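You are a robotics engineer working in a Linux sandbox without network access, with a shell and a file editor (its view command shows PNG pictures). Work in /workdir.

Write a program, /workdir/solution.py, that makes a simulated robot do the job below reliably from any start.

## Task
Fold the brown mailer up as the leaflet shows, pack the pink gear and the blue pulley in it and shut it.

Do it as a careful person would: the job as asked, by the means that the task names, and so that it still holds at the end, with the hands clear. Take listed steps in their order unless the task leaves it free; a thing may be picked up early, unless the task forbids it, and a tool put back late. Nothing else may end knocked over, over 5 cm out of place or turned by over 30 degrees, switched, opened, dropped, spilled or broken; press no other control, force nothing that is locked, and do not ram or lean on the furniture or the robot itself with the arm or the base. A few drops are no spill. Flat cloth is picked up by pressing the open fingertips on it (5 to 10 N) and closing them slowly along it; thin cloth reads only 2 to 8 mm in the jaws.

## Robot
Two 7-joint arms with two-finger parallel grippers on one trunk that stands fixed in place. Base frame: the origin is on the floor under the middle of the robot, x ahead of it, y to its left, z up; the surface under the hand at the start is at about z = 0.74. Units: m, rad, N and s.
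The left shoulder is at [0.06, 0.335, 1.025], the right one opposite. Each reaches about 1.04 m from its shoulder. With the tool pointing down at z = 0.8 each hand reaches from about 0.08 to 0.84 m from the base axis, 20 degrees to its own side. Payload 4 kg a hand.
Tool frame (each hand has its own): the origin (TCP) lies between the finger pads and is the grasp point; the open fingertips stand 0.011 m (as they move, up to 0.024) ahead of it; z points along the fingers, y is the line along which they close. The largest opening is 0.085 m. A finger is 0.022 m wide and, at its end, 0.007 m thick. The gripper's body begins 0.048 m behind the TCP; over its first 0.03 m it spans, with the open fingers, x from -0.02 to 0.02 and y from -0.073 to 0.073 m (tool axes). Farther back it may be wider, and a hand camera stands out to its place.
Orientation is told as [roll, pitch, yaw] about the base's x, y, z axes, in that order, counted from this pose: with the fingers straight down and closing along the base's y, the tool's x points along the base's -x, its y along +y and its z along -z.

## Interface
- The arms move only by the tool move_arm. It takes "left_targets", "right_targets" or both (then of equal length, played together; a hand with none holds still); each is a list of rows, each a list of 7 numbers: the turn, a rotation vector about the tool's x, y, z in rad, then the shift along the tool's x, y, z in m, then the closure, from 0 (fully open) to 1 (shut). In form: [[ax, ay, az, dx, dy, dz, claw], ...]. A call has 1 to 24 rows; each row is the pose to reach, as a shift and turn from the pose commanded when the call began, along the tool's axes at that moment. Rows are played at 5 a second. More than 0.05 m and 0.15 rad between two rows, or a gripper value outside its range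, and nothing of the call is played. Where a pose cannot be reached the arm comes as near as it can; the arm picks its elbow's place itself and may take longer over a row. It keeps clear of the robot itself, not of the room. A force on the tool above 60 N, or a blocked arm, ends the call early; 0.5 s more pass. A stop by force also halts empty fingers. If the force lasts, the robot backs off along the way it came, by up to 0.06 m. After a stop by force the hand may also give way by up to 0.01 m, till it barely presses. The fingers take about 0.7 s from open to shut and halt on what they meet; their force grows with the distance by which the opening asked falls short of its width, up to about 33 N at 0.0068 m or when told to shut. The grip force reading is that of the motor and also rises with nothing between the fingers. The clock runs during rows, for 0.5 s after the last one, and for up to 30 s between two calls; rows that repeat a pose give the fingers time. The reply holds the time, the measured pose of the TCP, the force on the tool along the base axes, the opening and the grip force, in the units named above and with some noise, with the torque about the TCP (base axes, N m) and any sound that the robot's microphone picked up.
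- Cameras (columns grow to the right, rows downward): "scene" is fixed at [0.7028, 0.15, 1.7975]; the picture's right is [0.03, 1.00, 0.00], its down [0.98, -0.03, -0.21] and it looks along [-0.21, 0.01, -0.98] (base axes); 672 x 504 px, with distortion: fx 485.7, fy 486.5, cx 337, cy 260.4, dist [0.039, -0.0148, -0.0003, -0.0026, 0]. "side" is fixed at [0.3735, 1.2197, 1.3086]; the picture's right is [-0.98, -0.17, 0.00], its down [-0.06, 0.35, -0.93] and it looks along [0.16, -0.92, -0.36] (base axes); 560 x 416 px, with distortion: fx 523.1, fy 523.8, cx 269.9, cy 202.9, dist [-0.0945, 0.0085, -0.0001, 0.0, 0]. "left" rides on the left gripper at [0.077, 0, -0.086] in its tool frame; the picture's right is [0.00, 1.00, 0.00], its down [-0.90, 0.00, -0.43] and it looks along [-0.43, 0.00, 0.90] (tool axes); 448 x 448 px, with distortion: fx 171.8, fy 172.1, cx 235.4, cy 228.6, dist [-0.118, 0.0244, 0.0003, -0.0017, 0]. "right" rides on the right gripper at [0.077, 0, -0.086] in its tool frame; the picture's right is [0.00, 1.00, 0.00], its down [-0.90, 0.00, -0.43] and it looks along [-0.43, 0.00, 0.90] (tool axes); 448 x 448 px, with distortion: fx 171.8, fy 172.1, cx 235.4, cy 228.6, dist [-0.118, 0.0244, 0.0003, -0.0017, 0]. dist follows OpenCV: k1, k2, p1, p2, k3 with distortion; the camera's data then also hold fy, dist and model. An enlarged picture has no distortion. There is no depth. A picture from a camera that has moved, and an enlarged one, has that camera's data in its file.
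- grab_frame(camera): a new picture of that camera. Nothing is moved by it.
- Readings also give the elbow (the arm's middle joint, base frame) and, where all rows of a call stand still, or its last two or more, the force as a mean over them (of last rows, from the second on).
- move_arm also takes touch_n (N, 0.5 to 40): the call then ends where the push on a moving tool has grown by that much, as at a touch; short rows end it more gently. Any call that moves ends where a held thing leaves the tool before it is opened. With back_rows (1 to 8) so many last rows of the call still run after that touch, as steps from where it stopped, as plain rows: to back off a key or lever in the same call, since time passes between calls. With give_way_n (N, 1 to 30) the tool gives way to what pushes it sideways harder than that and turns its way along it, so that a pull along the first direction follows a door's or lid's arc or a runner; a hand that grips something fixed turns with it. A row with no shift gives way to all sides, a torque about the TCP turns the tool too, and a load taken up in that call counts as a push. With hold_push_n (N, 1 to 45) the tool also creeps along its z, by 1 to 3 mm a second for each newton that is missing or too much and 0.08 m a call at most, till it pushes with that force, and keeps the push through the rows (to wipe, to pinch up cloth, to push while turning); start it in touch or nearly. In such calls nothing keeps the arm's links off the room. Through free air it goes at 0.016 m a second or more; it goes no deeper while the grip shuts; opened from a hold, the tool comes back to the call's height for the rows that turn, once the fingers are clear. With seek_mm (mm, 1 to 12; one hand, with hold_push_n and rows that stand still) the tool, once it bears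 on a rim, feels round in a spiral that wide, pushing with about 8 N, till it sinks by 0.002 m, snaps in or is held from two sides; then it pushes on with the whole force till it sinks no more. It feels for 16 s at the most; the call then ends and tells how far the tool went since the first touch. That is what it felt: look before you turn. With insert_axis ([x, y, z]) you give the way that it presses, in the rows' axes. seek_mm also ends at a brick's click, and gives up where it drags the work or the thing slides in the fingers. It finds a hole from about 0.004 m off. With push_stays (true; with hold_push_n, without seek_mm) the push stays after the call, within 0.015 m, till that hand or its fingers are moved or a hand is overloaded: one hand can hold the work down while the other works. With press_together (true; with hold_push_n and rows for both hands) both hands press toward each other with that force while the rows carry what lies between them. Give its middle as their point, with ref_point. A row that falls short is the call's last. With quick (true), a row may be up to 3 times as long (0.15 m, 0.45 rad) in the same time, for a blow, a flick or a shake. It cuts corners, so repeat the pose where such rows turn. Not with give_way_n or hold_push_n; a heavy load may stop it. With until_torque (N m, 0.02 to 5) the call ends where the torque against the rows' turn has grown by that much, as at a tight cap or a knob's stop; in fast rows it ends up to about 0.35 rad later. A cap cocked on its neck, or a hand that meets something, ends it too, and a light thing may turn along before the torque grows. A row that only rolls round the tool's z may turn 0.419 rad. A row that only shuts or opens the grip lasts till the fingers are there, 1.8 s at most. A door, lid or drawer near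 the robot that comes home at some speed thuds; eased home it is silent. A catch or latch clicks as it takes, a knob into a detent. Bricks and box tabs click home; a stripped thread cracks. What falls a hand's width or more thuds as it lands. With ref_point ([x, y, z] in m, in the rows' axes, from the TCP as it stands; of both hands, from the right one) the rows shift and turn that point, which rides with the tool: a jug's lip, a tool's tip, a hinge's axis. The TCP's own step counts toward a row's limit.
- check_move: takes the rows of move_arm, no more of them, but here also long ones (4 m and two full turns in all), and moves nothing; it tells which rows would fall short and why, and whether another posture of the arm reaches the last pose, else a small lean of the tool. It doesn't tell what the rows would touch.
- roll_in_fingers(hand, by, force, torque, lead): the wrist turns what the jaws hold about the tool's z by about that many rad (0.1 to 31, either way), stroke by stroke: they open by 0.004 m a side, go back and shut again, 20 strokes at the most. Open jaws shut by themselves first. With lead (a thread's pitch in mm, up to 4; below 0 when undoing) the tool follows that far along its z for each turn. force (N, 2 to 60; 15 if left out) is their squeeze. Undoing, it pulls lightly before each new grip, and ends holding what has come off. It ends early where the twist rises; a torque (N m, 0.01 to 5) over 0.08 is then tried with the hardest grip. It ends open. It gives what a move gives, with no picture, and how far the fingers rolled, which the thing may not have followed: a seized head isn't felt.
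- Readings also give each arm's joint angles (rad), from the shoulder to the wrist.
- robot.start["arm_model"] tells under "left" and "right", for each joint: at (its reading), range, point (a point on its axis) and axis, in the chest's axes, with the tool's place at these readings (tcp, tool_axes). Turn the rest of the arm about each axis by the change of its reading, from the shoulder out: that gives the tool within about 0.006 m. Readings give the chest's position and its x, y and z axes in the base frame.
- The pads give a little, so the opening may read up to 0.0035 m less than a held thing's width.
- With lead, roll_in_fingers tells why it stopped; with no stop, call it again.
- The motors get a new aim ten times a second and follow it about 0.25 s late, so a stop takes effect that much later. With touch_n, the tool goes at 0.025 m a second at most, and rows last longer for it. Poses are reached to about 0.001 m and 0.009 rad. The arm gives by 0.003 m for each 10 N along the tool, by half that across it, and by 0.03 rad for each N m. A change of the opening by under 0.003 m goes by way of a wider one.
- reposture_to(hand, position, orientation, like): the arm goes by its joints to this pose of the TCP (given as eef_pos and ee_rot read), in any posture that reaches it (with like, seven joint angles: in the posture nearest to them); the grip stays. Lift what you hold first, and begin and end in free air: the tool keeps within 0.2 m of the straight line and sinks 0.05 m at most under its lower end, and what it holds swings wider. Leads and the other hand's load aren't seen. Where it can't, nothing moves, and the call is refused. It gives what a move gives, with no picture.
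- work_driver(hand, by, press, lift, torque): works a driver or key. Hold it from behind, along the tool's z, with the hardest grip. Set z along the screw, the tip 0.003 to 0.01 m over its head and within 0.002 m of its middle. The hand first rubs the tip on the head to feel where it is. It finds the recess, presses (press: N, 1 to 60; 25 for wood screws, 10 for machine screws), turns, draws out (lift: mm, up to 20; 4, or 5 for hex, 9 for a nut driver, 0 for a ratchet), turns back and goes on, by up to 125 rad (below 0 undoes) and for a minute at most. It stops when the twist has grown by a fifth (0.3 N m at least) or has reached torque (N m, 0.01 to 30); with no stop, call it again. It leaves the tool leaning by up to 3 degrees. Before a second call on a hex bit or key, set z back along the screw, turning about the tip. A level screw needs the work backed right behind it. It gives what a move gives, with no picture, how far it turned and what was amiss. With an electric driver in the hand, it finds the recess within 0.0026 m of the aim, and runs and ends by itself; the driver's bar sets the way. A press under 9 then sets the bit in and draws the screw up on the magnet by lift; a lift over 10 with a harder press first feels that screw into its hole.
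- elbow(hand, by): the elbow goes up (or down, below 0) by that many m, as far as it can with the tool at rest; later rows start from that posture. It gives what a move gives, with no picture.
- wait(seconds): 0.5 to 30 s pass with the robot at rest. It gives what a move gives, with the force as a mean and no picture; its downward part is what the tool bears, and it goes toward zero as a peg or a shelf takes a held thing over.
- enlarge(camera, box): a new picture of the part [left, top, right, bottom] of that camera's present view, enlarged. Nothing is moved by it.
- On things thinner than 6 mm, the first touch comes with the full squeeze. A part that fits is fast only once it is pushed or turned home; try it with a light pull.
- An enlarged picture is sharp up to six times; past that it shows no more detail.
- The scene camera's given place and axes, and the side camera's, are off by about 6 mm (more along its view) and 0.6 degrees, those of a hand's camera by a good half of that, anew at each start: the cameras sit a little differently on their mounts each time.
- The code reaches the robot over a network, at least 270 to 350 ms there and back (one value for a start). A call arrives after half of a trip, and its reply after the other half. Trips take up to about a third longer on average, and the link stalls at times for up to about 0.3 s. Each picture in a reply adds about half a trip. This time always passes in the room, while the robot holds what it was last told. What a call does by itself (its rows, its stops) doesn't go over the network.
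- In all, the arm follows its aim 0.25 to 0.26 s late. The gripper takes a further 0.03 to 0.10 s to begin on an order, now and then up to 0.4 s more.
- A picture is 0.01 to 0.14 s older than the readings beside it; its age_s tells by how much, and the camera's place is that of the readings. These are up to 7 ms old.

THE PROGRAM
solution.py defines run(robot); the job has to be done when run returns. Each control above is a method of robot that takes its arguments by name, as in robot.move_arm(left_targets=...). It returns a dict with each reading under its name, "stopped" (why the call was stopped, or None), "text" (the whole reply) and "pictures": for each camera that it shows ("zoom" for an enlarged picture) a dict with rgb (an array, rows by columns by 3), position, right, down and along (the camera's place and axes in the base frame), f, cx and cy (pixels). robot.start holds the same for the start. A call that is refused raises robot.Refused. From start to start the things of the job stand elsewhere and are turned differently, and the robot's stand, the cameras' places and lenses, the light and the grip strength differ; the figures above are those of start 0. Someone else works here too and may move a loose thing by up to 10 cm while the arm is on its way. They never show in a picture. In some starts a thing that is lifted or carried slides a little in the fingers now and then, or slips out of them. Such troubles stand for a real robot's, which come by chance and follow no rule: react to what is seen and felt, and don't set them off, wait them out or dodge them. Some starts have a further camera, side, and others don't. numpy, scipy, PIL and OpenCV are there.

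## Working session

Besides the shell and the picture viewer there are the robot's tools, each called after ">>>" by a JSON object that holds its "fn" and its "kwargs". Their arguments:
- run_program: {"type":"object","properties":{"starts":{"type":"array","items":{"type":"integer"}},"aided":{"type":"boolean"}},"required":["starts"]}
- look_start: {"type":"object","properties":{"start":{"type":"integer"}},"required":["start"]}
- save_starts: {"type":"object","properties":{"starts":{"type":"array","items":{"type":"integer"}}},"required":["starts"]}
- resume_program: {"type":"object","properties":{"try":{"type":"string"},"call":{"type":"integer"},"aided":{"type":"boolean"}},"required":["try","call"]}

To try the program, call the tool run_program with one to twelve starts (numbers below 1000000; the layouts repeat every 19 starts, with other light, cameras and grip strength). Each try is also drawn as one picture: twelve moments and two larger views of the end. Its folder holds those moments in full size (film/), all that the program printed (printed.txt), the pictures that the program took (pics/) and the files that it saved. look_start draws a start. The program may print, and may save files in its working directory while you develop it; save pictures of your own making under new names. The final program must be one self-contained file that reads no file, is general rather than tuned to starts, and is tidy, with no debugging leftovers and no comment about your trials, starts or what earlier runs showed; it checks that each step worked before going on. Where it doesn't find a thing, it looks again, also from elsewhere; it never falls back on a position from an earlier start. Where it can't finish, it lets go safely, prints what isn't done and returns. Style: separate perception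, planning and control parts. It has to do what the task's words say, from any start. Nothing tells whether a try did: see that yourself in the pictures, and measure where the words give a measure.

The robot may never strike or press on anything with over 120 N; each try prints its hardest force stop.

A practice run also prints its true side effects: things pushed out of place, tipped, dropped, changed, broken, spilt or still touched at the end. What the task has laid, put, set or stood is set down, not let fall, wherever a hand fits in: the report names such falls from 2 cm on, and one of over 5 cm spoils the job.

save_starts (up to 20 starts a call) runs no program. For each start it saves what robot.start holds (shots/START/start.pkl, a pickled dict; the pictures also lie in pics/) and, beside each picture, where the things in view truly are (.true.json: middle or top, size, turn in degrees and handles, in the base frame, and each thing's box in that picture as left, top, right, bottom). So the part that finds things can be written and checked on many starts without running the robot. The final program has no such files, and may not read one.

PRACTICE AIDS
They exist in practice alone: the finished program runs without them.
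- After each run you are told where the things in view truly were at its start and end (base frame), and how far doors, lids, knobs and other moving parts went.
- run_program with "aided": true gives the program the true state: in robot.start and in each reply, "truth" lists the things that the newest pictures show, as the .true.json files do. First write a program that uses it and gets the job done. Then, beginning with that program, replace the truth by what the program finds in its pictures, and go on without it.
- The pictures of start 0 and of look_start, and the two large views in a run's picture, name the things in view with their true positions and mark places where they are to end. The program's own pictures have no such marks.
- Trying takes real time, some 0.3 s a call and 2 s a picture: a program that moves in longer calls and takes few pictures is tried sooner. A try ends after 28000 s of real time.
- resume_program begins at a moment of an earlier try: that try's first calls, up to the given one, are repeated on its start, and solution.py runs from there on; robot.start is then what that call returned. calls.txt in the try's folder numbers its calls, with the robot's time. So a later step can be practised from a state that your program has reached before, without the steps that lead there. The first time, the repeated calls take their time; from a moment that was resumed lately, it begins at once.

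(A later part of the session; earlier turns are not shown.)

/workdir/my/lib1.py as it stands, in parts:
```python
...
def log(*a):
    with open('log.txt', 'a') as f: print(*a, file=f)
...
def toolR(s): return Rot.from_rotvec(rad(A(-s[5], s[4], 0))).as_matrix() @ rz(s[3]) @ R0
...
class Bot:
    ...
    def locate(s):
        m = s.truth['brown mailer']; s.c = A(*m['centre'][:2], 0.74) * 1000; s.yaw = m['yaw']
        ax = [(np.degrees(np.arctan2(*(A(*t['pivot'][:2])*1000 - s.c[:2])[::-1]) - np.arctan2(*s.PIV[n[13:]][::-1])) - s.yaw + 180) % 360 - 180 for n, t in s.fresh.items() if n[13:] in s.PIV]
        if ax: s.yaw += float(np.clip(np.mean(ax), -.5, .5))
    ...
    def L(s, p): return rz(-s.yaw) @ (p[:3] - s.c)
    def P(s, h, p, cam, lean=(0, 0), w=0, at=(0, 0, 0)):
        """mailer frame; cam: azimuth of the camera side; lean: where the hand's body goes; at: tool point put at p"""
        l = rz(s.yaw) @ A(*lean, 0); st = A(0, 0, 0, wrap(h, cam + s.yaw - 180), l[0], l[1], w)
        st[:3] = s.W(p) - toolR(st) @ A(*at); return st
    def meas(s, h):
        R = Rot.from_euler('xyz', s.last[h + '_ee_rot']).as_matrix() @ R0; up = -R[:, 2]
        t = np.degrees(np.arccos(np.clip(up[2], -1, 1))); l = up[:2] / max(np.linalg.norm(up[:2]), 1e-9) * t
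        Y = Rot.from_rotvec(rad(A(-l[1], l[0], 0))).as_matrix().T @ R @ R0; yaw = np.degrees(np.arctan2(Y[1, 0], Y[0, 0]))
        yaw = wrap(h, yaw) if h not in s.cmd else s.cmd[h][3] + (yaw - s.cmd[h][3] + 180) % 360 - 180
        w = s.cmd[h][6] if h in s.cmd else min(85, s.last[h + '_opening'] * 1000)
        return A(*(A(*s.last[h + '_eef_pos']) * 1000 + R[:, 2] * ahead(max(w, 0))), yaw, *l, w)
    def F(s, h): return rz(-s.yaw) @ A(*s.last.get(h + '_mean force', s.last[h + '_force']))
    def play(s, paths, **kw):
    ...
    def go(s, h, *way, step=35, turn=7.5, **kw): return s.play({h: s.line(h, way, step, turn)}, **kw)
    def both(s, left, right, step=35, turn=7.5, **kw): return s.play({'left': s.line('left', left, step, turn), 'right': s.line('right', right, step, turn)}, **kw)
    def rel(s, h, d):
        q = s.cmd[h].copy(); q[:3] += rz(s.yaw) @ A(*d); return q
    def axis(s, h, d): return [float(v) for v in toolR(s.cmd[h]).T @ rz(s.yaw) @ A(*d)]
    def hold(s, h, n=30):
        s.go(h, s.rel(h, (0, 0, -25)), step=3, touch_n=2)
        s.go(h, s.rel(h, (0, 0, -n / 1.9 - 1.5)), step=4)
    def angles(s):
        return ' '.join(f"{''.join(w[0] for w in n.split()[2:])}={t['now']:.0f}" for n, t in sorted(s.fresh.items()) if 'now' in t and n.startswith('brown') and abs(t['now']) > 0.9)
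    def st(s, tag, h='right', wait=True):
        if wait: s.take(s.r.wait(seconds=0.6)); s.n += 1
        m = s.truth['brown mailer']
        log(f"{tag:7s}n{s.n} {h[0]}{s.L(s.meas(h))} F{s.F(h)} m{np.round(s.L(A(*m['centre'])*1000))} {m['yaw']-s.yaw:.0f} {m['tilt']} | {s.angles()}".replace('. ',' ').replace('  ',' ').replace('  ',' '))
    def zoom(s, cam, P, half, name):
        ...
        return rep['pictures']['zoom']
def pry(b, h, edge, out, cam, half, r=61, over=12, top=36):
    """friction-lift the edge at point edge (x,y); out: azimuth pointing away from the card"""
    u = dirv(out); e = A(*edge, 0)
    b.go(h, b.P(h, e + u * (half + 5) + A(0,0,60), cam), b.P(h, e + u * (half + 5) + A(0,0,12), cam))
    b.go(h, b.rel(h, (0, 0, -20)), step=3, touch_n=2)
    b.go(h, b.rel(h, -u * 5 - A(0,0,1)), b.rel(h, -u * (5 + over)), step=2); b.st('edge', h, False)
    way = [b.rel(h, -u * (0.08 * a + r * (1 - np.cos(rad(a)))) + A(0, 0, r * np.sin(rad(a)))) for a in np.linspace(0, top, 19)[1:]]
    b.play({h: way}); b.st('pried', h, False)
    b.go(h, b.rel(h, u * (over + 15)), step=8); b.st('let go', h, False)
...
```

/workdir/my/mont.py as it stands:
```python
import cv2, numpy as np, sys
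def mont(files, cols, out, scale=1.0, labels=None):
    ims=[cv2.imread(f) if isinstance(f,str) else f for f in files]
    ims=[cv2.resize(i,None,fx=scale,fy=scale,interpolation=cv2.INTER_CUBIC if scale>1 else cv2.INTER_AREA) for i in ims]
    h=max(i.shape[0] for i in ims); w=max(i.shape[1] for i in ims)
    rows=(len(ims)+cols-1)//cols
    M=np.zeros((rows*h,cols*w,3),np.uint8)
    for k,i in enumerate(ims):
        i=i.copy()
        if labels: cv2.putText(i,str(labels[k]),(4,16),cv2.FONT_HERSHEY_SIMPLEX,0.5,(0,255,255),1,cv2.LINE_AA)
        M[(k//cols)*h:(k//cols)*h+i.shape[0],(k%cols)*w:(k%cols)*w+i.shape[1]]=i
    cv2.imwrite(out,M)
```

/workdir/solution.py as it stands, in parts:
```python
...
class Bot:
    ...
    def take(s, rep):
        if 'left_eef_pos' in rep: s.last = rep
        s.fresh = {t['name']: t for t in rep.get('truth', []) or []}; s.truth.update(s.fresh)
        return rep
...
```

```bash
cd /workdir && grep -l -E "(riw|liw|row|low|tf|bw)=" runs/*/log.txt; grep -h -E "(riw|liw|row|low|tf|bw)=" runs/*/log.txt | cut -c1-170 | head -30; cat my/show.py my/geo.py
```

```text
import sys,glob; sys.path.insert(0,'/workdir/my')
from mont import *
d=sorted(glob.glob('/workdir/runs/*'))[-1] if len(sys.argv)<2 or sys.argv[1]=='-' else sorted(glob.glob('/workdir/runs/'+sys.argv[1]+'*'))[-1]
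pat=sys.argv[2] if len(sys.argv)>2 else 'g*.png'
fs=sorted(glob.glob(d+'/'+pat))
cols=int(sys.argv[3]) if len(sys.argv)>3 else 3
sc=float(sys.argv[4]) if len(sys.argv)>4 else 0.8
if fs: mont(fs,min(cols,len(fs)),'/workdir/my/m1.png',sc,[f.split('/')[-1][:-4] for f in fs])
import json, numpy as np, glob, collections
D=collections.defaultdict(lambda: collections.defaultdict(list))
others=collections.Counter()
for i in range(19):
    T={}
    for f in glob.glob(f'shots/{i}/pics/*.true.json'):
        for t in json.load(open(f))['things']: T[t['name']]=t
    m=T['brown mailer']; c=np.array(m['centre']); 
    # refine yaw from the far parts
    a=np.radians(m['yaw'])
    R=np.array([[np.cos(a),-np.sin(a),0],[np.sin(a),np.cos(a),0],[0,0,1]])
    for n,t in T.items():
        if n.startswith('brown mailer '):
            for k in ('centre','pivot','top'):
                if k in t: D[n][k].append(R.T@(np.array(t[k])-c))
            if 'handles' in t: D[n]['handle'].append(R.T@(np.array(t['handles'][0])-c))
            if 'axis' in t: D[n]['axis'].append(R.T@np.array(t['axis'])/1000)
        else: others[n]+=1
for n in sorted(D):
    print(n[13:], ' | '.join(f"{k} {np.round(np.mean(v,0)*1000,1)} n={len(v)}" for k,v in D[n].items()))
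print(others)
```

```bash
cd /workdir && cat > my/e6.py <<'EOF'
def run(robot):
    b = Bot(robot); b.locate(); h='right'
    b.both([b.P('left', (-220, 0, 250), 270)], [b.P(h, (40, -76, 120), 180, w=80)])
    b.zoom('scene', (0, 40, 0), 330, 'g0'); b.locate()
    def pose(th, w, yin, z):   # inner finger's tip corner (outer side) at (40, yin, z)
        return b.P(h, (40, yin, z), 180, (0, th), w, at=(0, w / 2 + 7, 0))
    y0 = -115.5 + 82 + 7
    b.go(h, pose(-1.5, 82, y0, 15))
    b.go(h, b.rel(h, (0, 0, -20)), step=3, touch_n=2); b.st('touch', h, False)
    b.go(h, pose(-1.5, 82, y0, 3 - 11), step=4); b.st('press', h, False)
    b.go(h, pose(-1.5, 75, y0 - 1, 3 - 11), step=4, ); b.st('squeeze', h); log(b.last['right_opening'], b.last['right_gripper_force'])
    for th, w in ((10, 71.5), (20, 68), (30, 64.5), (40, 60)):
        b.go(h, pose(th, w, y0 - 1 - (75 - w) * .5, 3 - 11), turn=2); b.st(f'th{th}', h, False); log(b.last['right_opening'], b.last['right_gripper_force'])
        if th in (10, 30): b.zoom('side', (40, -70, 30), 110, f'g{th}')
    b.zoom('side', (40, -70, 30), 110, 'g40')
    b.go(h, pose(40, 60, y0 - 8.5, 8)); b.st('up', h, False)
    b.go(h, pose(40, 85, y0, 60)); b.st('open', h)
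    b.zoom('side', (40, -70, 30), 110, 'g50')
EOF
cat my/lib1.py my/e6.py > solution.py
```

```text
(no output)
```

>>> {"fn": "run_program", "kwargs": {"starts": [1], "aided": true}}

```text
start 1: the program ran to its end; ended at 28 s after 20 calls; force stops 0; side effects: none; picture: runs/018_start1/film.png
truly, at the start (base frame, m): brown mailer middle [0.442, -0.028, 0.741], turned -79.0 degrees; pink gear middle [0.668, 0.164, 0.748], turned -8.0 degrees; brown mailer inside top [0.446, -0.027, 0.743], turned -79.0 degrees; blue pulley middle [0.696, -0.239, 0.748], turned 82.0 degrees; brown mailer left back ear middle [0.5, 0.094, 0.741], turned to 0.0 degrees (shut 90.0, open 0.0); brown mailer left lid wing middle [0.581, 0.102, 0.741], turned to 0.0 degrees (shut 90.0, open 0.0); brown mailer left wall top middle [0.412, 0.122, 0.741], turned to -0.0 degrees (shut 90.0, open 0.0); brown mailer left inner wall middle [0.405, 0.154, 0.741], turned to -0.0 degrees (shut 90.0, open 0.0); brown mailer left outer wall middle [0.418, 0.089, 0.741], turned to -0.0 degrees (shut 90.0, open 0.0); brown mailer back wall middle [0.522, -0.011, 0.741], turned to -0.0 degrees (shut 90.0, open 0.0); brown mailer lid middle [0.601, 0.005, 0.741], turned to -0.0 degrees (shut 90.0, open 0.0); heat sink middle [0.48, 0.335, 0.746], turned -93.0 degrees; brown mailer right inner wall middle [0.479, -0.21, 0.741], turned to -0.0 degrees (shut 90.0, open 0.0); brown mailer right wall top middle [0.472, -0.177, 0.741], turned to -0.0 degrees (shut 90.0, open 0.0); brown mailer left front ear middle [0.342, 0.062, 0.741], turned to -0.0 degrees (shut 90.0, open 0.0); heat sink middle [0.42, 0.335, 0.746], turned -85.0 degrees
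truly, at the end (base frame, m): brown mailer middle [0.441, -0.029, 0.742], turned -78.0 degrees; pink gear middle [0.668, 0.164, 0.748], turned -8.0 degrees; brown mailer inside top [0.445, -0.028, 0.743], turned -78.0 degrees; blue pulley middle [0.696, -0.239, 0.748], turned 82.0 degrees; brown mailer front wall middle [0.361, -0.045, 0.745], turned to 6.6 degrees (shut 90.0, open 0.0); brown mailer right front ear middle [0.384, -0.151, 0.745], turned to 0.9 degrees (shut 90.0, open 0.0); brown mailer right outer wall middle [0.465, -0.146, 0.742], turned to 0.1 degrees (shut 90.0, open 0.0); brown mailer right wall top middle [0.472, -0.179, 0.742], turned to -0.2 degrees (shut 90.0, open 0.0); brown mailer back wall middle [0.522, -0.013, 0.742], turned to -0.0 degrees (shut 90.0, open 0.0); brown mailer left front ear middle [0.341, 0.06, 0.745], turned to 0.0 degrees (shut 90.0, open 0.0); brown mailer right back ear middle [0.542, -0.118, 0.742], turned to 0.3 degrees (shut 90.0, open 0.0); brown mailer right inner wall middle [0.478, -0.211, 0.742], turned to -0.1 degrees (shut 90.0, open 0.0); brown mailer left outer wall middle [0.418, 0.087, 0.742], turned to 0.0 degrees (shut 90.0, open 0.0); brown mailer left wall top middle [0.411, 0.121, 0.742], turned to -0.0 degrees (shut 90.0, open 0.0); brown mailer left back ear middle [0.499, 0.092, 0.742], turned to 0.4 degrees (shut 90.0, open 0.0); brown mailer lid middle [0.6, 0.003, 0.741], turned to 0.0 degrees (shut 90.0, open 0.0)
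truly, parts that move: brown mailer left back ear turns from 90 (shut) to 0 (open) degrees: 0 at the start, 0 to 0.4 on the way, 0.4 at the end; brown mailer left lid wing turns from 90 (shut) to 0 (open) degrees: 0 at the start, 0 to 0 on the way, 0 at the end; brown mailer left wall top turns from 90 (shut) to 0 (open) degrees: -0 at the start, -0 to -0 on the way, -0 at the end; brown mailer left inner wall turns from 90 (shut) to 0 (open) degrees: -0 at the start, -0 to -0 on the way, -0 at the end; brown mailer left outer wall turns from 90 (shut) to 0 (open) degrees: -0 at the start, -0 to 0.3 on the way, 0 at the end; brown mailer back wall turns from 90 (shut) to 0 (open) degrees: -0 at the start, -0 to 0.1 on the way, -0 at the end; brown mailer lid turns from 90 (shut) to 0 (open) degrees: -0 at the start, -0.1 to -0 on the way, 0 at the end; brown mailer right inner wall turns from 90 (shut) to 0 (open) degrees: -0 at the start, -0.1 to -0 on the way, -0.1 at the end
```

```bash
cd /workdir && cat $(ls -d runs/* | tail -1)/log.txt; python3 my/show.py - 'g*.png' 3 0.6
```

```text
touch n5 r[ 38.8 -75.4 1 ] F[-0.3 -0.6 1.6] m[0 0 1.] -0 0 | 
press n6 r[ 38.9 -73.6 -0.1] F[-0.9 -3.5 20.8] m[0 0 1.] -0 0 | 
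squeezen8 r[ 38.7 -72.7 0.2] F[ 0.9 -7.1 22.1] m[0 0 1.] -0 0 | 
0.0786 17.4
th10 n9 r[ 39 -69.3 7.5] F[-0.1 -3.3 14.6] m[-1 4 1.] 0 0 | fw=13
0.0745 11.7
th20 n12 r[ 39 -67.9 14.2] F[-0.3 -4.5 15.8] m[-1 5 1.] 0 0 | fw=25
0.0706 12.1
  stopped: in row 3 (right hand): the held thing left the tool
th30 n13 r[ 40.2 -65.3 12.2] F[ 0.3 -1.6 1.8] m[1 5 1.] 0 0 | fw=7
0.0661 0.1
th40 n15 r[ 40.9 -62.3 18.1] F[0.3 1.3 4 ] m[ 1 -1 1.] 0 0 | fw=7
0.0611 0.5
up  n17 r[ 40.8 -65 32.1] F[ 0.6 -0.4 -0.8] m[ 1 -1 2.] 0 0 | fw=7
open n19 r[ 41 -66 91.1] F[-0.1 0 0.2] m[ 1 -1 2.] 0 0 | fw=7
```

View /workdir/my/m1.png

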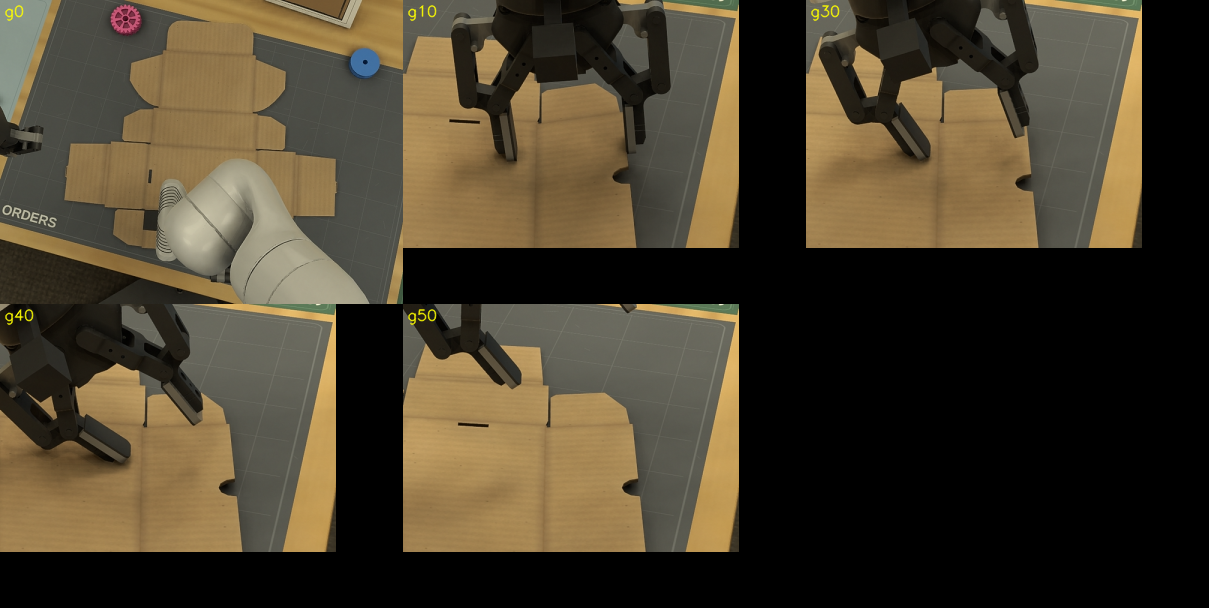

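```bash
cd /workdir && cat > my/topview.py <<'EOF'
import sys,json,numpy as np,cv2,pickle
from PIL import Image
out=[]
for i in map(int,sys.argv[1:]):
    s=pickle.load(open(f'shots/{i}/start.pkl','rb')); c=s['pictures']['scene']
    xs=np.linspace(0.92,0.17,250); ys=np.linspace(0.45,-0.45,300)
    X,Y=np.meshgrid(xs,ys,indexing='ij'); P=np.stack([X,Y,0*X+0.74],-1)-c['position']
    z=P@c['along']; u=c['cx']+c['f']*(P@c['right'])/z; v=c['cy']+c['f']*(P@c['down'])/z
    im=cv2.remap(np.ascontiguousarray(c['rgb']),u.astype('f4'),v.astype('f4'),cv2.INTER_LINEAR)
    cv2.putText(im,str(i),(4,16),0,0.6,(255,255,0),2); out.append(im)
while len(out)%5: out.append(out[0]*0)
Image.fromarray(np.vstack([np.hstack(out[k:k+5]) for k in range(0,len(out),5)])).save('my/m1.png')
EOF
python3 my/topview.py $(seq 0 18)
```

```text
(no output)
```

View /workdir/my/m1.png

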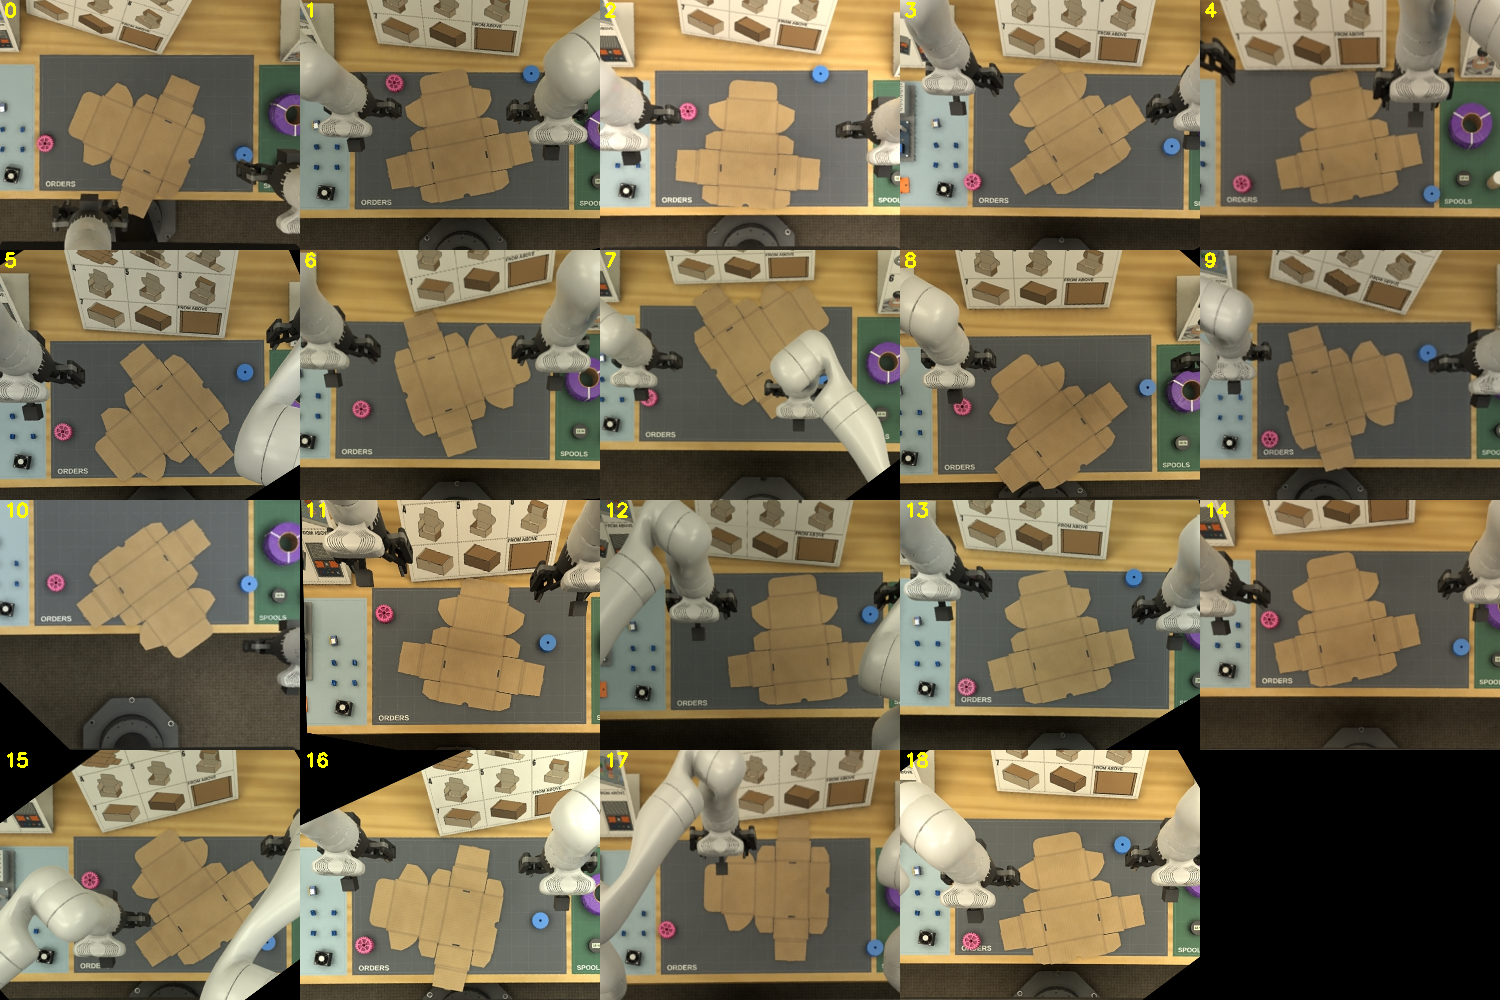

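```bash
cd /workdir && python3 - <<'EOF'
import json,glob,numpy as np
for i in range(19):
    T={}
    for f in glob.glob(f'shots/{i}/pics/*.true.json'):
        for t in json.load(open(f))['things']: T[t['name']]=t
    m=T['brown mailer']; a=np.radians(m['yaw']); c=np.array(m['centre'][:2])+0.04*np.array([-np.sin(a),np.cos(a)])
    print(i,np.round(c*1000),*[ (int(1000*np.linalg.norm(np.array(T[n]['centre'][:2])-c)) if n in T else None) for n in ('pink gear','blue pulley')],end=' | ')
EOF
cat > my/lib2.py <<'EOF'
exec_marker = None
EOF
python3 - <<'EOF'
s=open('/workdir/my/lib1.py').read()
s=s[:s.index('def pry(')]
s=s.replace('''    def hold(s, h, n=30):
        s.go(h, s.rel(h, (0, 0, -25)), step=3, touch_n=2)
        s.go(h, s.rel(h, (0, 0, -n / 1.9 - 1.5)), step=4)
''','''    def hold(s, h, xy, cam, lean, F=(0, 0, 30), z=3, via=True):
        """press the closed fingertip on the card; F: wanted force on the tool (mailer frame)"""
        q = s.P(h, (*xy, z), cam, lean); R = toolR(q); q[2] += 11 * abs(R[2, 0]) + 7 * abs(R[2, 1])
        up = q.copy(); up[:3] -= R[:, 2] * 75; near = q.copy(); near[2] += 8
        if via: s.go(h, up, near)
        want = q.copy(); want[2] -= F[2] / 1.9 * .6
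        s.go(h, near, q, want, step=5)
        for i in range(2):
            e = s.F(h) - A(*F)
            if np.abs(e).max() < 2.5: break
            s.go(h, s.rel(h, e / A(1.6, 1.6, 1.9)), step=5)
    def lift(s, h, d=80):
        q = s.meas(h); q[3:] = s.cmd[h][3:]; a = q.copy(); a[2] += 4; c = a.copy(); c[:3] -= toolR(q)[:, 2] * d
        s.go(h, a, step=6); s.go(h, c)
    def see(s, name=None, cam='scene', P=(0, 40, 20), half=300):
        c = s.zoom(cam, P, half, name or 'last'); s.locate(); return c
''')
s=s.replace("""f"{''.join(w[0] for w in n.split()[2:])}={t['now']:.0f}\"""","""f"{''.join(w[0] for w in n.split()[2:])}={t['now']:.0f}\"""").replace("abs(t['now']) > 0.9","abs(t['now']) > 1.9")
s=s.replace("{m['tilt']} | {s.angles()}\".replace('. ',' ').replace('  ',' ').replace('  ',' '))","{m['tilt']} | {s.angles()}\".replace('. ',' ').replace('.]',']').replace('  ',' ').replace('  ',' ').replace('[ ','['))")
s=s.replace("{s.L(s.meas(h))} F{s.F(h)} m{np.round(s.L(A(*m['centre'])*1000))}","{np.round(s.L(s.meas(h)))} F{np.round(s.F(h))} m{np.round(s.L(A(*m['centre'])*1000))}")
open('/workdir/my/lib2.py','w').write(s)
EOF
cat > my/e7.py <<'EOF'
def front(b):
    b.both([b.P('left', (-60, 0, 150), 0), b.P('left', (20, 25, 90), 90, (0, 15))], [b.P('right', (60, -140, 150), 270)])
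    b.see('g0')
    b.hold('left', (20, 5), 90, (0, 15), F=(0, 4, 30)); b.st('hold', 'left', False)
    h = 'right'; at = (-11, 0, 0); X = 25
    T = lambda y, z, tilt=0: b.P(h, (X, y, z), 270, (0, -tilt), at=at)
    b.go(h, T(-118, 40), T(-118, 8)); b.go(h, T(-118, 0), T(-112.5, -.3), T(-103, -.3), step=3); b.st('edge', h, False)
    way = [T(-51.5 - 61 * np.cos(rad(a)) + 9.5, 61 * np.sin(rad(a)) - .3, a * .6) for a in np.linspace(0, 28, 12)[1:]]
    b.play({h: way}); b.st('pried', h, False)
    b.go(h, T(-80, 36, 17), T(-60, 40, 12), step=4); b.st('push', h, False)
    for y in (-48, -42, -38, -34):
        b.go(h, T(y, 40, 10), step=4); b.st(f'y{y}', h, False)
        b.go(h, T(-72, 40, 10), step=6); b.st(' back', h, False)
    b.st('L', 'left'); b.zoom('side', (0, -50, 30), 150, 'g1')
def run(robot):
    b = Bot(robot); b.locate(); front(b)
EOF
cat my/lib2.py my/e7.py > solution.py
```

```text
0 [496.  17.] 299 292 | 1 [481. -20.] 262 306 | 2 [446.   4.] 225 324 | 3 [522. -61.] 330 305 | 4 [471.   8.] 327 288 | 5 [425. -60.] 308 266 | 6 [532. -12.] 283 287 | 7 [639. -14.] 358 240 | 8 [383.  -9.] 275 300 | 9 [487.  53.] 234 299 | 10 [665. -14.] 283 286 | 11 [450. -68.] 290 220 | 12 [ 468. -151.] 361 235 | 13 [476. -21.] 295 302 | 14 [516.  19.] 221 350 | 15 [ 456. -129.] 316 246 | 16 [421.   0.] 259 275 | 17 [499. -75.] 360 340 | 18 [434. -59.] 308 246 | 
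```

>>> {"fn": "run_program", "kwargs": {"starts": [2], "aided": true}}

```text
start 2: the program ran to its end; ended at 44 s after 23 calls; force stops 0; side effects: mailer is still touched; picture: runs/019_start2/film.png
truly, at the start (base frame, m): brown mailer middle [0.406, 0.007, 0.741], turned -94.0 degrees; pink gear middle [0.58, 0.185, 0.748], turned -122.0 degrees; brown mailer inside top [0.41, 0.006, 0.743], turned -94.0 degrees; blue pulley middle [0.69, -0.21, 0.748], turned 51.0 degrees; brown mailer right inner wall middle [0.393, -0.179, 0.741], turned to -0.0 degrees (shut 90.0, open 0.0); brown mailer right wall top middle [0.395, -0.146, 0.741], turned to -0.0 degrees (shut 90.0, open 0.0); brown mailer right back ear middle [0.479, -0.106, 0.741], turned to 0.0 degrees (shut 90.0, open 0.0); brown mailer right outer wall middle [0.398, -0.112, 0.741], turned to -0.0 degrees (shut 90.0, open 0.0); brown mailer right lid wing middle [0.561, -0.104, 0.741], turned to 0.0 degrees (shut 90.0, open 0.0); refill coil middle [0.53, -0.455, 0.761], turned -90.0 degrees; brown mailer left inner wall middle [0.419, 0.192, 0.741], turned to -0.0 degrees (shut 90.0, open 0.0); brown mailer left wall top middle [0.417, 0.159, 0.741], turned to -0.0 degrees (shut 90.0, open 0.0); brown mailer left back ear middle [0.494, 0.108, 0.741], turned to 0.0 degrees (shut 90.0, open 0.0); humidity meter middle [0.38, -0.44, 0.748], turned -90.0 degrees; heat sink middle [0.48, 0.335, 0.746], turned -93.0 degrees; brown mailer left outer wall middle [0.414, 0.125, 0.741], turned to -0.0 degrees (shut 90.0, open 0.0)
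truly, at the end (base frame, m): brown mailer middle [0.408, 0.007, 0.741], turned -94.0 degrees; pink gear middle [0.58, 0.185, 0.748], turned -122.0 degrees; brown mailer inside top [0.412, 0.006, 0.743], turned -94.0 degrees; blue pulley middle [0.69, -0.21, 0.748], turned 51.0 degrees; brown mailer front wall middle [0.327, 0.012, 0.746], turned to 7.8 degrees (shut 90.0, open 0.0); brown mailer back wall middle [0.49, 0.001, 0.742], turned to 0.1 degrees (shut 90.0, open 0.0); brown mailer right front ear middle [0.321, -0.095, 0.745], turned to 0.0 degrees (shut 90.0, open 0.0); brown mailer right outer wall middle [0.4, -0.112, 0.742], turned to 0.8 degrees (shut 90.0, open 0.0); brown mailer right back ear middle [0.481, -0.106, 0.742], turned to 0.0 degrees (shut 90.0, open 0.0); brown mailer right wall top middle [0.397, -0.146, 0.742], turned to -0.0 degrees (shut 90.0, open 0.0); brown mailer left outer wall middle [0.417, 0.125, 0.742], turned to 0.1 degrees (shut 90.0, open 0.0); brown mailer left front ear middle [0.336, 0.119, 0.745], turned to 0.0 degrees (shut 90.0, open 0.0); brown mailer left back ear middle [0.496, 0.108, 0.742], turned to 0.1 degrees (shut 90.0, open 0.0); brown mailer lid middle [0.57, -0.005, 0.742], turned to -0.0 degrees (shut 90.0, open 0.0); brown mailer right inner wall middle [0.395, -0.179, 0.743], turned to -0.0 degrees (shut 90.0, open 0.0); brown mailer left wall top middle [0.419, 0.159, 0.742], turned to -0.0 degrees (shut 90.0, open 0.0)
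truly, parts that move: brown mailer right inner wall turns from 90 (shut) to 0 (open) degrees: -0 at the start, -0 to -0 on the way, -0 at the end; brown mailer right wall top turns from 90 (shut) to 0 (open) degrees: -0 at the start, -0 to -0 on the way, -0 at the end; brown mailer right back ear turns from 90 (shut) to 0 (open) degrees: 0 at the start, 0 to 0 on the way, 0 at the end; brown mailer right outer wall turns from 90 (shut) to 0 (open) degrees: -0 at the start, -0 to 0.8 on the way, 0.8 at the end; brown mailer right lid wing turns from 90 (shut) to 0 (open) degrees: 0 at the start, 0 to 0 on the way, 0 at the end; brown mailer left inner wall turns from 90 (shut) to 0 (open) degrees: -0 at the start, -0 to -0 on the way, -0 at the end; brown mailer left wall top turns from 90 (shut) to 0 (open) degrees: -0 at the start, -0 to -0 on the way, -0 at the end; brown mailer left back ear turns from 90 (shut) to 0 (open) degrees: 0 at the start, 0 to 0.1 on the way, 0.1 at the end
```

```bash
cd /workdir && cat $(ls -d runs/* | tail -1)/log.txt
```

```text
hold n8 l[20 5 5] F[-1 3 28] m[0 0 1] -0 0 | 
edge n10 r[25 -123 0] F[1 -15 6] m[0 0 1] -0 0 | 
pried n11 r[25 -115 25] F[1 -14 3] m[-0 1 1] -0 0 | fw=27
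push n12 r[25 -71 38] F[-1 -0 0] m[-0 3 1] -0 0 | fw=8
y-48 n13 r[25 -60 38] F[1 -0 0] m[-0 3 1] -0 0 | fw=8
 back n14 r[25 -84 38] F[0 1 -1] m[-0 2 1] -0 0 | fw=8
y-42 n15 r[25 -53 38] F[0 1 0] m[-0 2 1] -0 0 | fw=8
 back n16 r[25 -83 38] F[-0 1 0] m[-0 2 1] -0 0 | fw=8
y-38 n17 r[25 -48 38] F[0 0 0] m[-0 2 1] -0 0 | fw=8
 back n18 r[25 -83 39] F[-0 -1 0] m[-0 2 1] -0 0 | fw=8
y-34 n19 r[25 -46 38] F[-1 -1 0] m[-0 2 1] -0 0 | fw=8
 back n20 r[25 -83 38] F[0 -0 0] m[-0 2 1] -0 0 | fw=8
L  n21 l[20 6 5] F[-0 4 28] m[-0 2 1] -0 0 | fw=8
```

```bash
cd /workdir && cat > my/e7.py <<'EOF'
def front(b):
    b.both([b.P('left', (-60, 0, 150), 0), b.P('left', (20, 25, 90), 90, (0, 15))], [b.P('right', (60, -140, 150), 270)])
    b.see('g0')
    b.hold('left', (20, 5), 90, (0, 15), F=(0, 4, 30)); b.st('hold', 'left', False)
    h = 'right'; X = 25
    T = lambda y, z, tilt=0, d=0: b.P(h, (X, y, z), 270, (0, -tilt), at=(-11, 0, -d))
    b.go(h, T(-118, 40), T(-118, 8)); b.go(h, T(-118, 0), T(-112.5, -.3), T(-104, -.3), step=3); b.st('edge', h, False)
    way = [T(-51.5 - 61 * np.cos(rad(a)) + 8.5, 61 * np.sin(rad(a)) - .3) for a in np.linspace(0, 30, 10)[1:]]
    b.play({h: way}); b.st('pried', h, False)
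    b.go(h, T(-120, 28), T(-120, 6), step=10); b.locate(); b.st('free', h, False)
    a0 = b.truth['brown mailer front wall']['now']; d = 61 * np.sin(rad(a0)) - .5
    b.go(h, T(-118, .5), T(-51.5 - 61 * np.cos(rad(a0)) + 6, .5), step=4); b.st('edge2', h, False)
    way = [T(-51.5 - 61 * np.cos(rad(a)) + 6, 61 * np.sin(rad(a)), (a - a0) * .7, d) for a in np.linspace(a0, 42, 10)[1:]]
    b.play({h: way}); b.st('pried2', h, False)
    b.go(h, T(-75, 36, 20), T(-60, 38, 12), step=4); b.st('push', h, False)
    for y in (-48, -42, -38, -34):
        b.go(h, T(y, 38, 10), step=4); b.st(f'y{y}', h, False)
        b.go(h, T(-72, 38, 10), step=6); b.st(' back', h, False)
    b.st('L', 'left'); b.zoom('scene', (0, -50, 30), 150, 'g1')
def run(robot):
    b = Bot(robot); b.locate(); front(b)
EOF
cat my/lib2.py my/e7.py > solution.py
```

```text
(no output)
```

>>> {"fn": "run_program", "kwargs": {"starts": [2], "aided": true}}

```text
start 2: the program ran to its end; ended at 49 s after 25 calls; force stops 0; side effects: mailer is still touched; mailer front is still touched; picture: runs/020_start2/film.png
truly, at the start (base frame, m): brown mailer middle [0.406, 0.007, 0.741], turned -94.0 degrees; pink gear middle [0.58, 0.185, 0.748], turned -122.0 degrees; brown mailer inside top [0.41, 0.006, 0.743], turned -94.0 degrees; blue pulley middle [0.69, -0.21, 0.748], turned 51.0 degrees; brown mailer right inner wall middle [0.393, -0.179, 0.741], turned to -0.0 degrees (shut 90.0, open 0.0); brown mailer right wall top middle [0.395, -0.146, 0.741], turned to -0.0 degrees (shut 90.0, open 0.0); brown mailer right back ear middle [0.479, -0.106, 0.741], turned to 0.0 degrees (shut 90.0, open 0.0); brown mailer right outer wall middle [0.398, -0.112, 0.741], turned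 to -0.0 degrees (shut 90.0, open 0.0); brown mailer right lid wing middle [0.561, -0.104, 0.741], turned to 0.0 degrees (shut 90.0, open 0.0); refill coil middle [0.53, -0.455, 0.761], turned -90.0 degrees; brown mailer left inner wall middle [0.419, 0.192, 0.741], turned to -0.0 degrees (shut 90.0, open 0.0); brown mailer left wall top middle [0.417, 0.159, 0.741], turned to -0.0 degrees (shut 90.0, open 0.0); brown mailer left back ear middle [0.494, 0.108, 0.741], turned to 0.0 degrees (shut 90.0, open 0.0); humidity meter middle [0.38, -0.44, 0.748], turned -90.0 degrees; heat sink middle [0.48, 0.335, 0.746], turned -93.0 degrees; brown mailer left outer wall middle [0.414, 0.125, 0.741], turned to -0.0 degrees (shut 90.0, open 0.0)
truly, at the end (base frame, m): brown mailer middle [0.406, 0.007, 0.741], turned -94.0 degrees; pink gear middle [0.58, 0.185, 0.748], turned -122.0 degrees; brown mailer inside top [0.41, 0.006, 0.743], turned -94.0 degrees; blue pulley middle [0.69, -0.21, 0.748], turned 51.0 degrees; brown mailer front wall middle [0.343, 0.011, 0.769], turned to 67.6 degrees (shut 90.0, open 0.0); brown mailer back wall middle [0.488, 0.001, 0.741], turned to 0.0 degrees (shut 90.0, open 0.0); brown mailer right front ear middle [0.336, -0.096, 0.768], turned to 0.0 degrees (shut 90.0, open 0.0); brown mailer right outer wall middle [0.398, -0.112, 0.742], turned to 0.0 degrees (shut 90.0, open 0.0); brown mailer right back ear middle [0.479, -0.106, 0.742], turned to 0.0 degrees (shut 90.0, open 0.0); brown mailer right wall top middle [0.396, -0.146, 0.742], turned to -0.0 degrees (shut 90.0, open 0.0); brown mailer left front ear middle [0.351, 0.118, 0.768], turned to 0.0 degrees (shut 90.0, open 0.0); brown mailer left outer wall middle [0.414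, 0.125, 0.741], turned to 0.0 degrees (shut 90.0, open 0.0); brown mailer left back ear middle [0.494, 0.108, 0.742], turned to 0.0 degrees (shut 90.0, open 0.0); brown mailer lid middle [0.568, -0.005, 0.742], turned to -0.0 degrees (shut 90.0, open 0.0); brown mailer right inner wall middle [0.393, -0.179, 0.742], turned to -0.0 degrees (shut 90.0, open 0.0); brown mailer right lid wing middle [0.561, -0.104, 0.742], turned to 0.0 degrees (shut 90.0, open 0.0)
truly, parts that move: brown mailer right inner wall turns from 90 (shut) to 0 (open) degrees: -0 at the start, -0 to -0 on the way, -0 at the end; brown mailer right wall top turns from 90 (shut) to 0 (open) degrees: -0 at the start, -0 to -0 on the way, -0 at the end; brown mailer right back ear turns from 90 (shut) to 0 (open) degrees: 0 at the start, 0 to 0 on the way, 0 at the end; brown mailer right outer wall turns from 90 (shut) to 0 (open) degrees: -0 at the start, -0 to -0 on the way, 0 at the end; brown mailer right lid wing turns from 90 (shut) to 0 (open) degrees: 0 at the start, 0 to 0 on the way, 0 at the end; brown mailer left inner wall turns from 90 (shut) to 0 (open) degrees: -0 at the start, -0 to -0 on the way, -0 at the end; brown mailer left wall top turns from 90 (shut) to 0 (open) degrees: -0 at the start, -0 to -0 on the way, -0 at the end; brown mailer left back ear turns from 90 (shut) to 0 (open) degrees: 0 at the start, 0 to 0 on the way, 0 at the end
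```

```bash
cd /workdir && cat $(ls -d runs/* | tail -1)/log.txt
```

```text
hold n8 l[20 6 5] F[-1 2 29] m[0 0 1] -0 0 | 
edge n10 r[25 -123 0] F[1 -14 5] m[0 0 1] -0 0 | 
pried n11 r[25 -116 29] F[0 -13 3] m[0 0 1] -0 0 | fw=28
free n12 r[25 -132 6] F[-1 -0 0] m[0 0 1] -0 0 | fw=8
edge2 n13 r[26 -123 0] F[3 -10 2] m[0 0 1] -0 0 | fw=8
pried2 n14 r[25 -100 28] F[-1 -4 -2] m[0 0 1] -0 0 | fw=45
push n15 r[24 -73 36] F[-1 -4 1] m[0 0 1] -0 0 | fw=76
y-48 n16 r[24 -62 37] F[1 -5 3] m[0 0 1] -0 0 | fw=92
 back n17 r[25 -83 36] F[0 -1 -0] m[0 0 1] -0 0 | fw=68
y-42 n18 r[25 -54 36] F[-1 -4 0] m[0 0 1] -0 0 | fw=104
 back n19 r[25 -83 36] F[-0 -0 -0] m[0 0 1] -0 0 | fw=68
y-38 n20 r[25 -52 35] F[0 -4 -1] m[0 0 1] -0 0 | fw=109
 back n21 r[25 -83 37] F[-0 -0 -0] m[0 0 1] -0 0 | fw=68
y-34 n22 r[25 -47 36] F[0 -4 -1] m[0 0 1] -0 0 | fw=115
 back n23 r[25 -83 36] F[0 -1 -0] m[0 0 1] -0 0 | fw=68
L  n24 l[20 6 5] F[-0 4 29] m[0 0 1] -0 0 | fw=68
```

```bash
cd /workdir && tail -8 runs/020_start2/calls.txt && cat > my/e8.py <<'EOF'
def run(robot):
    b = Bot(robot); b.locate(); h='right'; X=25
    T = lambda y, z, tilt=0, d=0: b.P(h, (X, y, z), 270, (0, -tilt), at=(-11, 0, -d))
    def t(tag, w=False): b.st(f'{tag} t{b.last["time_s"]:.0f} ', h, w)
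    def back():
        b.go(h, T(-70, 36, 10), T(-100, 25, 25), T(-125, 12, 25), step=10); t(' free', True)
    def to(a, r=38):
        b.go(h, T(-100, 20, 25), T(-70, 33, 20), T(-52, 37, 10), T(-51.5 - (r+12*max(0,(a-100)/40)) * np.cos(rad(a)) + 1.5*np.sin(rad(a)), (r+12*max(0,(a-100)/40)) * np.sin(rad(a)) + 1.5*np.cos(rad(a)), 10), step=8); t(f'to{a}', True)
    back(); b.take(robot.wait(seconds=10)); t('10s')
    to(115); b.take(robot.wait(seconds=5)); t('5s'); back()
    to(115); b.take(robot.wait(seconds=25)); t('25s'); back()
    to(130); back()
    to(130); b.take(robot.wait(seconds=8)); t('8s'); back()
    to(142); b.take(robot.wait(seconds=3)); t('3s'); b.zoom('scene', (0, -50, 30), 150, 'g1'); back()
    b.take(robot.wait(seconds=30)); t('30s')
EOF
cat my/lib2.py my/e8.py > solution.py
```

```text
18 35.1 s move_arm
19 36.9 s move_arm
20 39.6 s move_arm
21 41.6 s move_arm
22 44.5 s move_arm
23 46.7 s move_arm
24 48.2 s wait
25 48.5 s enlarge
```

>>> {"fn": "resume_program", "kwargs": {"try": "020_start2", "call": 23, "aided": true}}

```text
start 2: the program ran to its end; ended at 188 s after 30 calls; force stops 0; side effects: mailer is still touched; picture: runs/021_start2/film.png
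truly, at the start (base frame, m): brown mailer middle [0.406, 0.007, 0.741], turned -94.0 degrees; pink gear middle [0.58, 0.185, 0.748], turned -122.0 degrees; brown mailer inside top [0.41, 0.006, 0.743], turned -94.0 degrees; blue pulley middle [0.69, -0.21, 0.748], turned 51.0 degrees; brown mailer right inner wall middle [0.393, -0.179, 0.741], turned to -0.0 degrees (shut 90.0, open 0.0); brown mailer right wall top middle [0.395, -0.146, 0.741], turned to -0.0 degrees (shut 90.0, open 0.0); brown mailer right back ear middle [0.479, -0.106, 0.741], turned to 0.0 degrees (shut 90.0, open 0.0); brown mailer right outer wall middle [0.398, -0.112, 0.741], turned to -0.0 degrees (shut 90.0, open 0.0); brown mailer right lid wing middle [0.561, -0.104, 0.741], turned to 0.0 degrees (shut 90.0, open 0.0); refill coil middle [0.53, -0.455, 0.761], turned -90.0 degrees; brown mailer left inner wall middle [0.419, 0.192, 0.741], turned to -0.0 degrees (shut 90.0, open 0.0); brown mailer left wall top middle [0.417, 0.159, 0.741], turned to -0.0 degrees (shut 90.0, open 0.0); brown mailer left back ear middle [0.494, 0.108, 0.741], turned to 0.0 degrees (shut 90.0, open 0.0); humidity meter middle [0.38, -0.44, 0.748], turned -90.0 degrees; heat sink middle [0.48, 0.335, 0.746], turned -93.0 degrees; brown mailer left outer wall middle [0.414, 0.125, 0.741], turned to -0.0 degrees (shut 90.0, open 0.0)
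truly, at the end (base frame, m): brown mailer middle [0.406, 0.007, 0.741], turned -94.0 degrees; pink gear middle [0.58, 0.185, 0.748], turned -122.0 degrees; brown mailer inside top [0.41, 0.007, 0.743], turned -94.0 degrees; blue pulley middle [0.69, -0.21, 0.748], turned 51.0 degrees; brown mailer front wall middle [0.35, 0.011, 0.771], turned to 79.4 degrees (shut 90.0, open 0.0); brown mailer back wall middle [0.488, 0.001, 0.741], turned to 0.0 degrees (shut 90.0, open 0.0); brown mailer right outer wall middle [0.398, -0.112, 0.742], turned to 0.1 degrees (shut 90.0, open 0.0); brown mailer right front ear middle [0.342, -0.096, 0.77], turned to -0.3 degrees (shut 90.0, open 0.0); brown mailer right back ear middle [0.479, -0.106, 0.742], turned to 0.1 degrees (shut 90.0, open 0.0); brown mailer right wall top middle [0.396, -0.146, 0.742], turned to -0.0 degrees (shut 90.0, open 0.0); brown mailer left outer wall middle [0.415, 0.126, 0.742], turned to 0.0 degrees (shut 90.0, open 0.0); brown mailer left front ear middle [0.357, 0.118, 0.77], turned to -0.3 degrees (shut 90.0, open 0.0); brown mailer left back ear middle [0.494, 0.109, 0.742], turned to 0.0 degrees (shut 90.0, open 0.0); brown mailer lid middle [0.569, -0.004, 0.742], turned to -0.0 degrees (shut 90.0, open 0.0); brown mailer right inner wall middle [0.394, -0.179, 0.742], turned to -0.0 degrees (shut 90.0, open 0.0); brown mailer right lid wing middle [0.562, -0.103, 0.742], turned to 0.0 degrees (shut 90.0, open 0.0)
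truly, parts that move: brown mailer right inner wall turns from 90 (shut) to 0 (open) degrees: -0 at the start, -0 to -0 on the way, -0 at the end; brown mailer right wall top turns from 90 (shut) to 0 (open) degrees: -0 at the start, -0 to -0 on the way, -0 at the end; brown mailer right back ear turns from 90 (shut) to 0 (open) degrees: 0 at the start, 0 to 0.1 on the way, 0.1 at the end; brown mailer right outer wall turns from 90 (shut) to 0 (open) degrees: -0 at the start, -0 to 0.1 on the way, 0.1 at the end; brown mailer right lid wing turns from 90 (shut) to 0 (open) degrees: 0 at the start, 0 to 0 on the way, 0 at the end; brown mailer left inner wall turns from 90 (shut) to 0 (open) degrees: -0 at the start, -0 to -0 on the way, -0 at the end; brown mailer left wall top turns from 90 (shut) to 0 (open) degrees: -0 at the start, -0 to -0 on the way, -0 at the end; brown mailer left back ear turns from 90 (shut) to 0 (open) degrees: 0 at the start, 0 to 0 on the way, 0 at the end
```

```bash
cd /workdir && cat $(ls -d runs/* | tail -1)/log.txt
```

```text
 free t49 n2 r[25 -135 8] F[0 -0 0] m[0 0 1] -0 0 | fw=60
10s t61 n2 r[25 -135 8] F[-0 0 0] m[0 0 1] -0 0 | fw=60
to115 t65 n4 r[25 -46 36] F[0 -6 -0] m[0 0 1] -0 0 | fw=116
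5s t72 n4 r[25 -46 36] F[1 -6 -0] m[0 0 1] -0 0 | fw=116
 free t76 n6 r[24 -136 7] F[0 -0 0] m[0 0 1] -0 0 | fw=68
to115 t81 n8 r[25 -45 36] F[1 -6 0] m[0 0 1] -0 0 | fw=117
25s t108 n8 r[25 -45 36] F[1 -6 0] m[0 0 1] -0 0 | fw=117
 free t111 n10 r[25 -135 8] F[0 0 0] m[0 0 1] -0 0 | fw=69
to130 t117 n12 r[24 -38 34] F[1 -15 2] m[0 0 1] -0 0 | fw=127
 free t121 n14 r[25 -135 8] F[0 -0 -0] m[0 0 1] -0 0 | fw=73
to130 t127 n16 r[24 -38 35] F[1 -16 2] m[0 0 1] -0 0 | fw=127
8s t137 n16 r[24 -37 35] F[1 -15 2] m[0 0 1] -0 0 | fw=127
 free t140 n18 r[25 -135 8] F[-0 0 0] m[0 0 1] -0 0 | fw=75
to142 t146 n20 r[22 -30 33] F[2 -23 9] m[0 0 1] -0 0 | fw=134
3s t151 n20 r[22 -30 33] F[2 -23 9] m[-0 1 1] -0 0 | fw=134
 free t156 n24 r[25 -135 7] F[0 -0 -0] m[-0 1 1] -0 0 | fw=79
30s t188 n24 r[25 -135 7] F[-0 -0 0] m[0 0 1] -0 0 | fw=79
```

```bash
cd /workdir && cat > my/e9.py <<'EOF'
def edge_in(b, h, u, n):
    """push along u until the force is n"""
    for i in range(4):
        e = n + b.F(h) @ u
        if abs(e) < 1.0: break
        b.go(h, b.rel(h, u * e / 1.5), step=2)
def back(b):
    b.both([b.P('left', (-40, -20, 150), 270, (-15, -15))], [b.P('right', (200, -60, 200), 270), b.P('right', (100, 275, 150), 90)])
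    b.see('g0')
    b.hold('left', (0, 15), 270, (-12, -12), F=(0, -2, 25)); b.st('hold', 'left', False)
    h = 'right'; X = 10
    T = lambda r, a, tilt=0, d=0: b.P(h, (X, 51.5 + r * np.cos(rad(a)), r * np.sin(rad(a))), 90, (0, tilt), at=(-11, 0, -d))
    b.go(h, T(223, 10), T(220, 2)); b.go(h, T(220, 0), T(214.5, -.1), T(212, -.1), step=3); edge_in(b, h, A(0,-1,0), 4.5); b.st('edge', h, False)
    r0 = b.L(b.cmd[h])[1] - 11 - 51.5; log(r0)
    for a0, a1 in ((0, 8), (8, 20), (20, 38)):
        b.play({h: [T(r0 - 1.3 * min(1, a / 20) ** 2, a) for a in np.linspace(a0, a1, 6)[1:]]}); b.st(f'a{a1}', h, False)
    b.st('held', h)
    b.go(h, T(232, 37), T(228, 10), step=20); b.st('free', h)
    b.zoom('scene', (0, 100, 30), 250, 'g1')
def run(robot):
    b = Bot(robot); b.locate(); b.lift('left'); b.lift('right', 100); back(b)
EOF
cat my/lib2.py my/e9.py > solution.py
```

```text
(no output)
```

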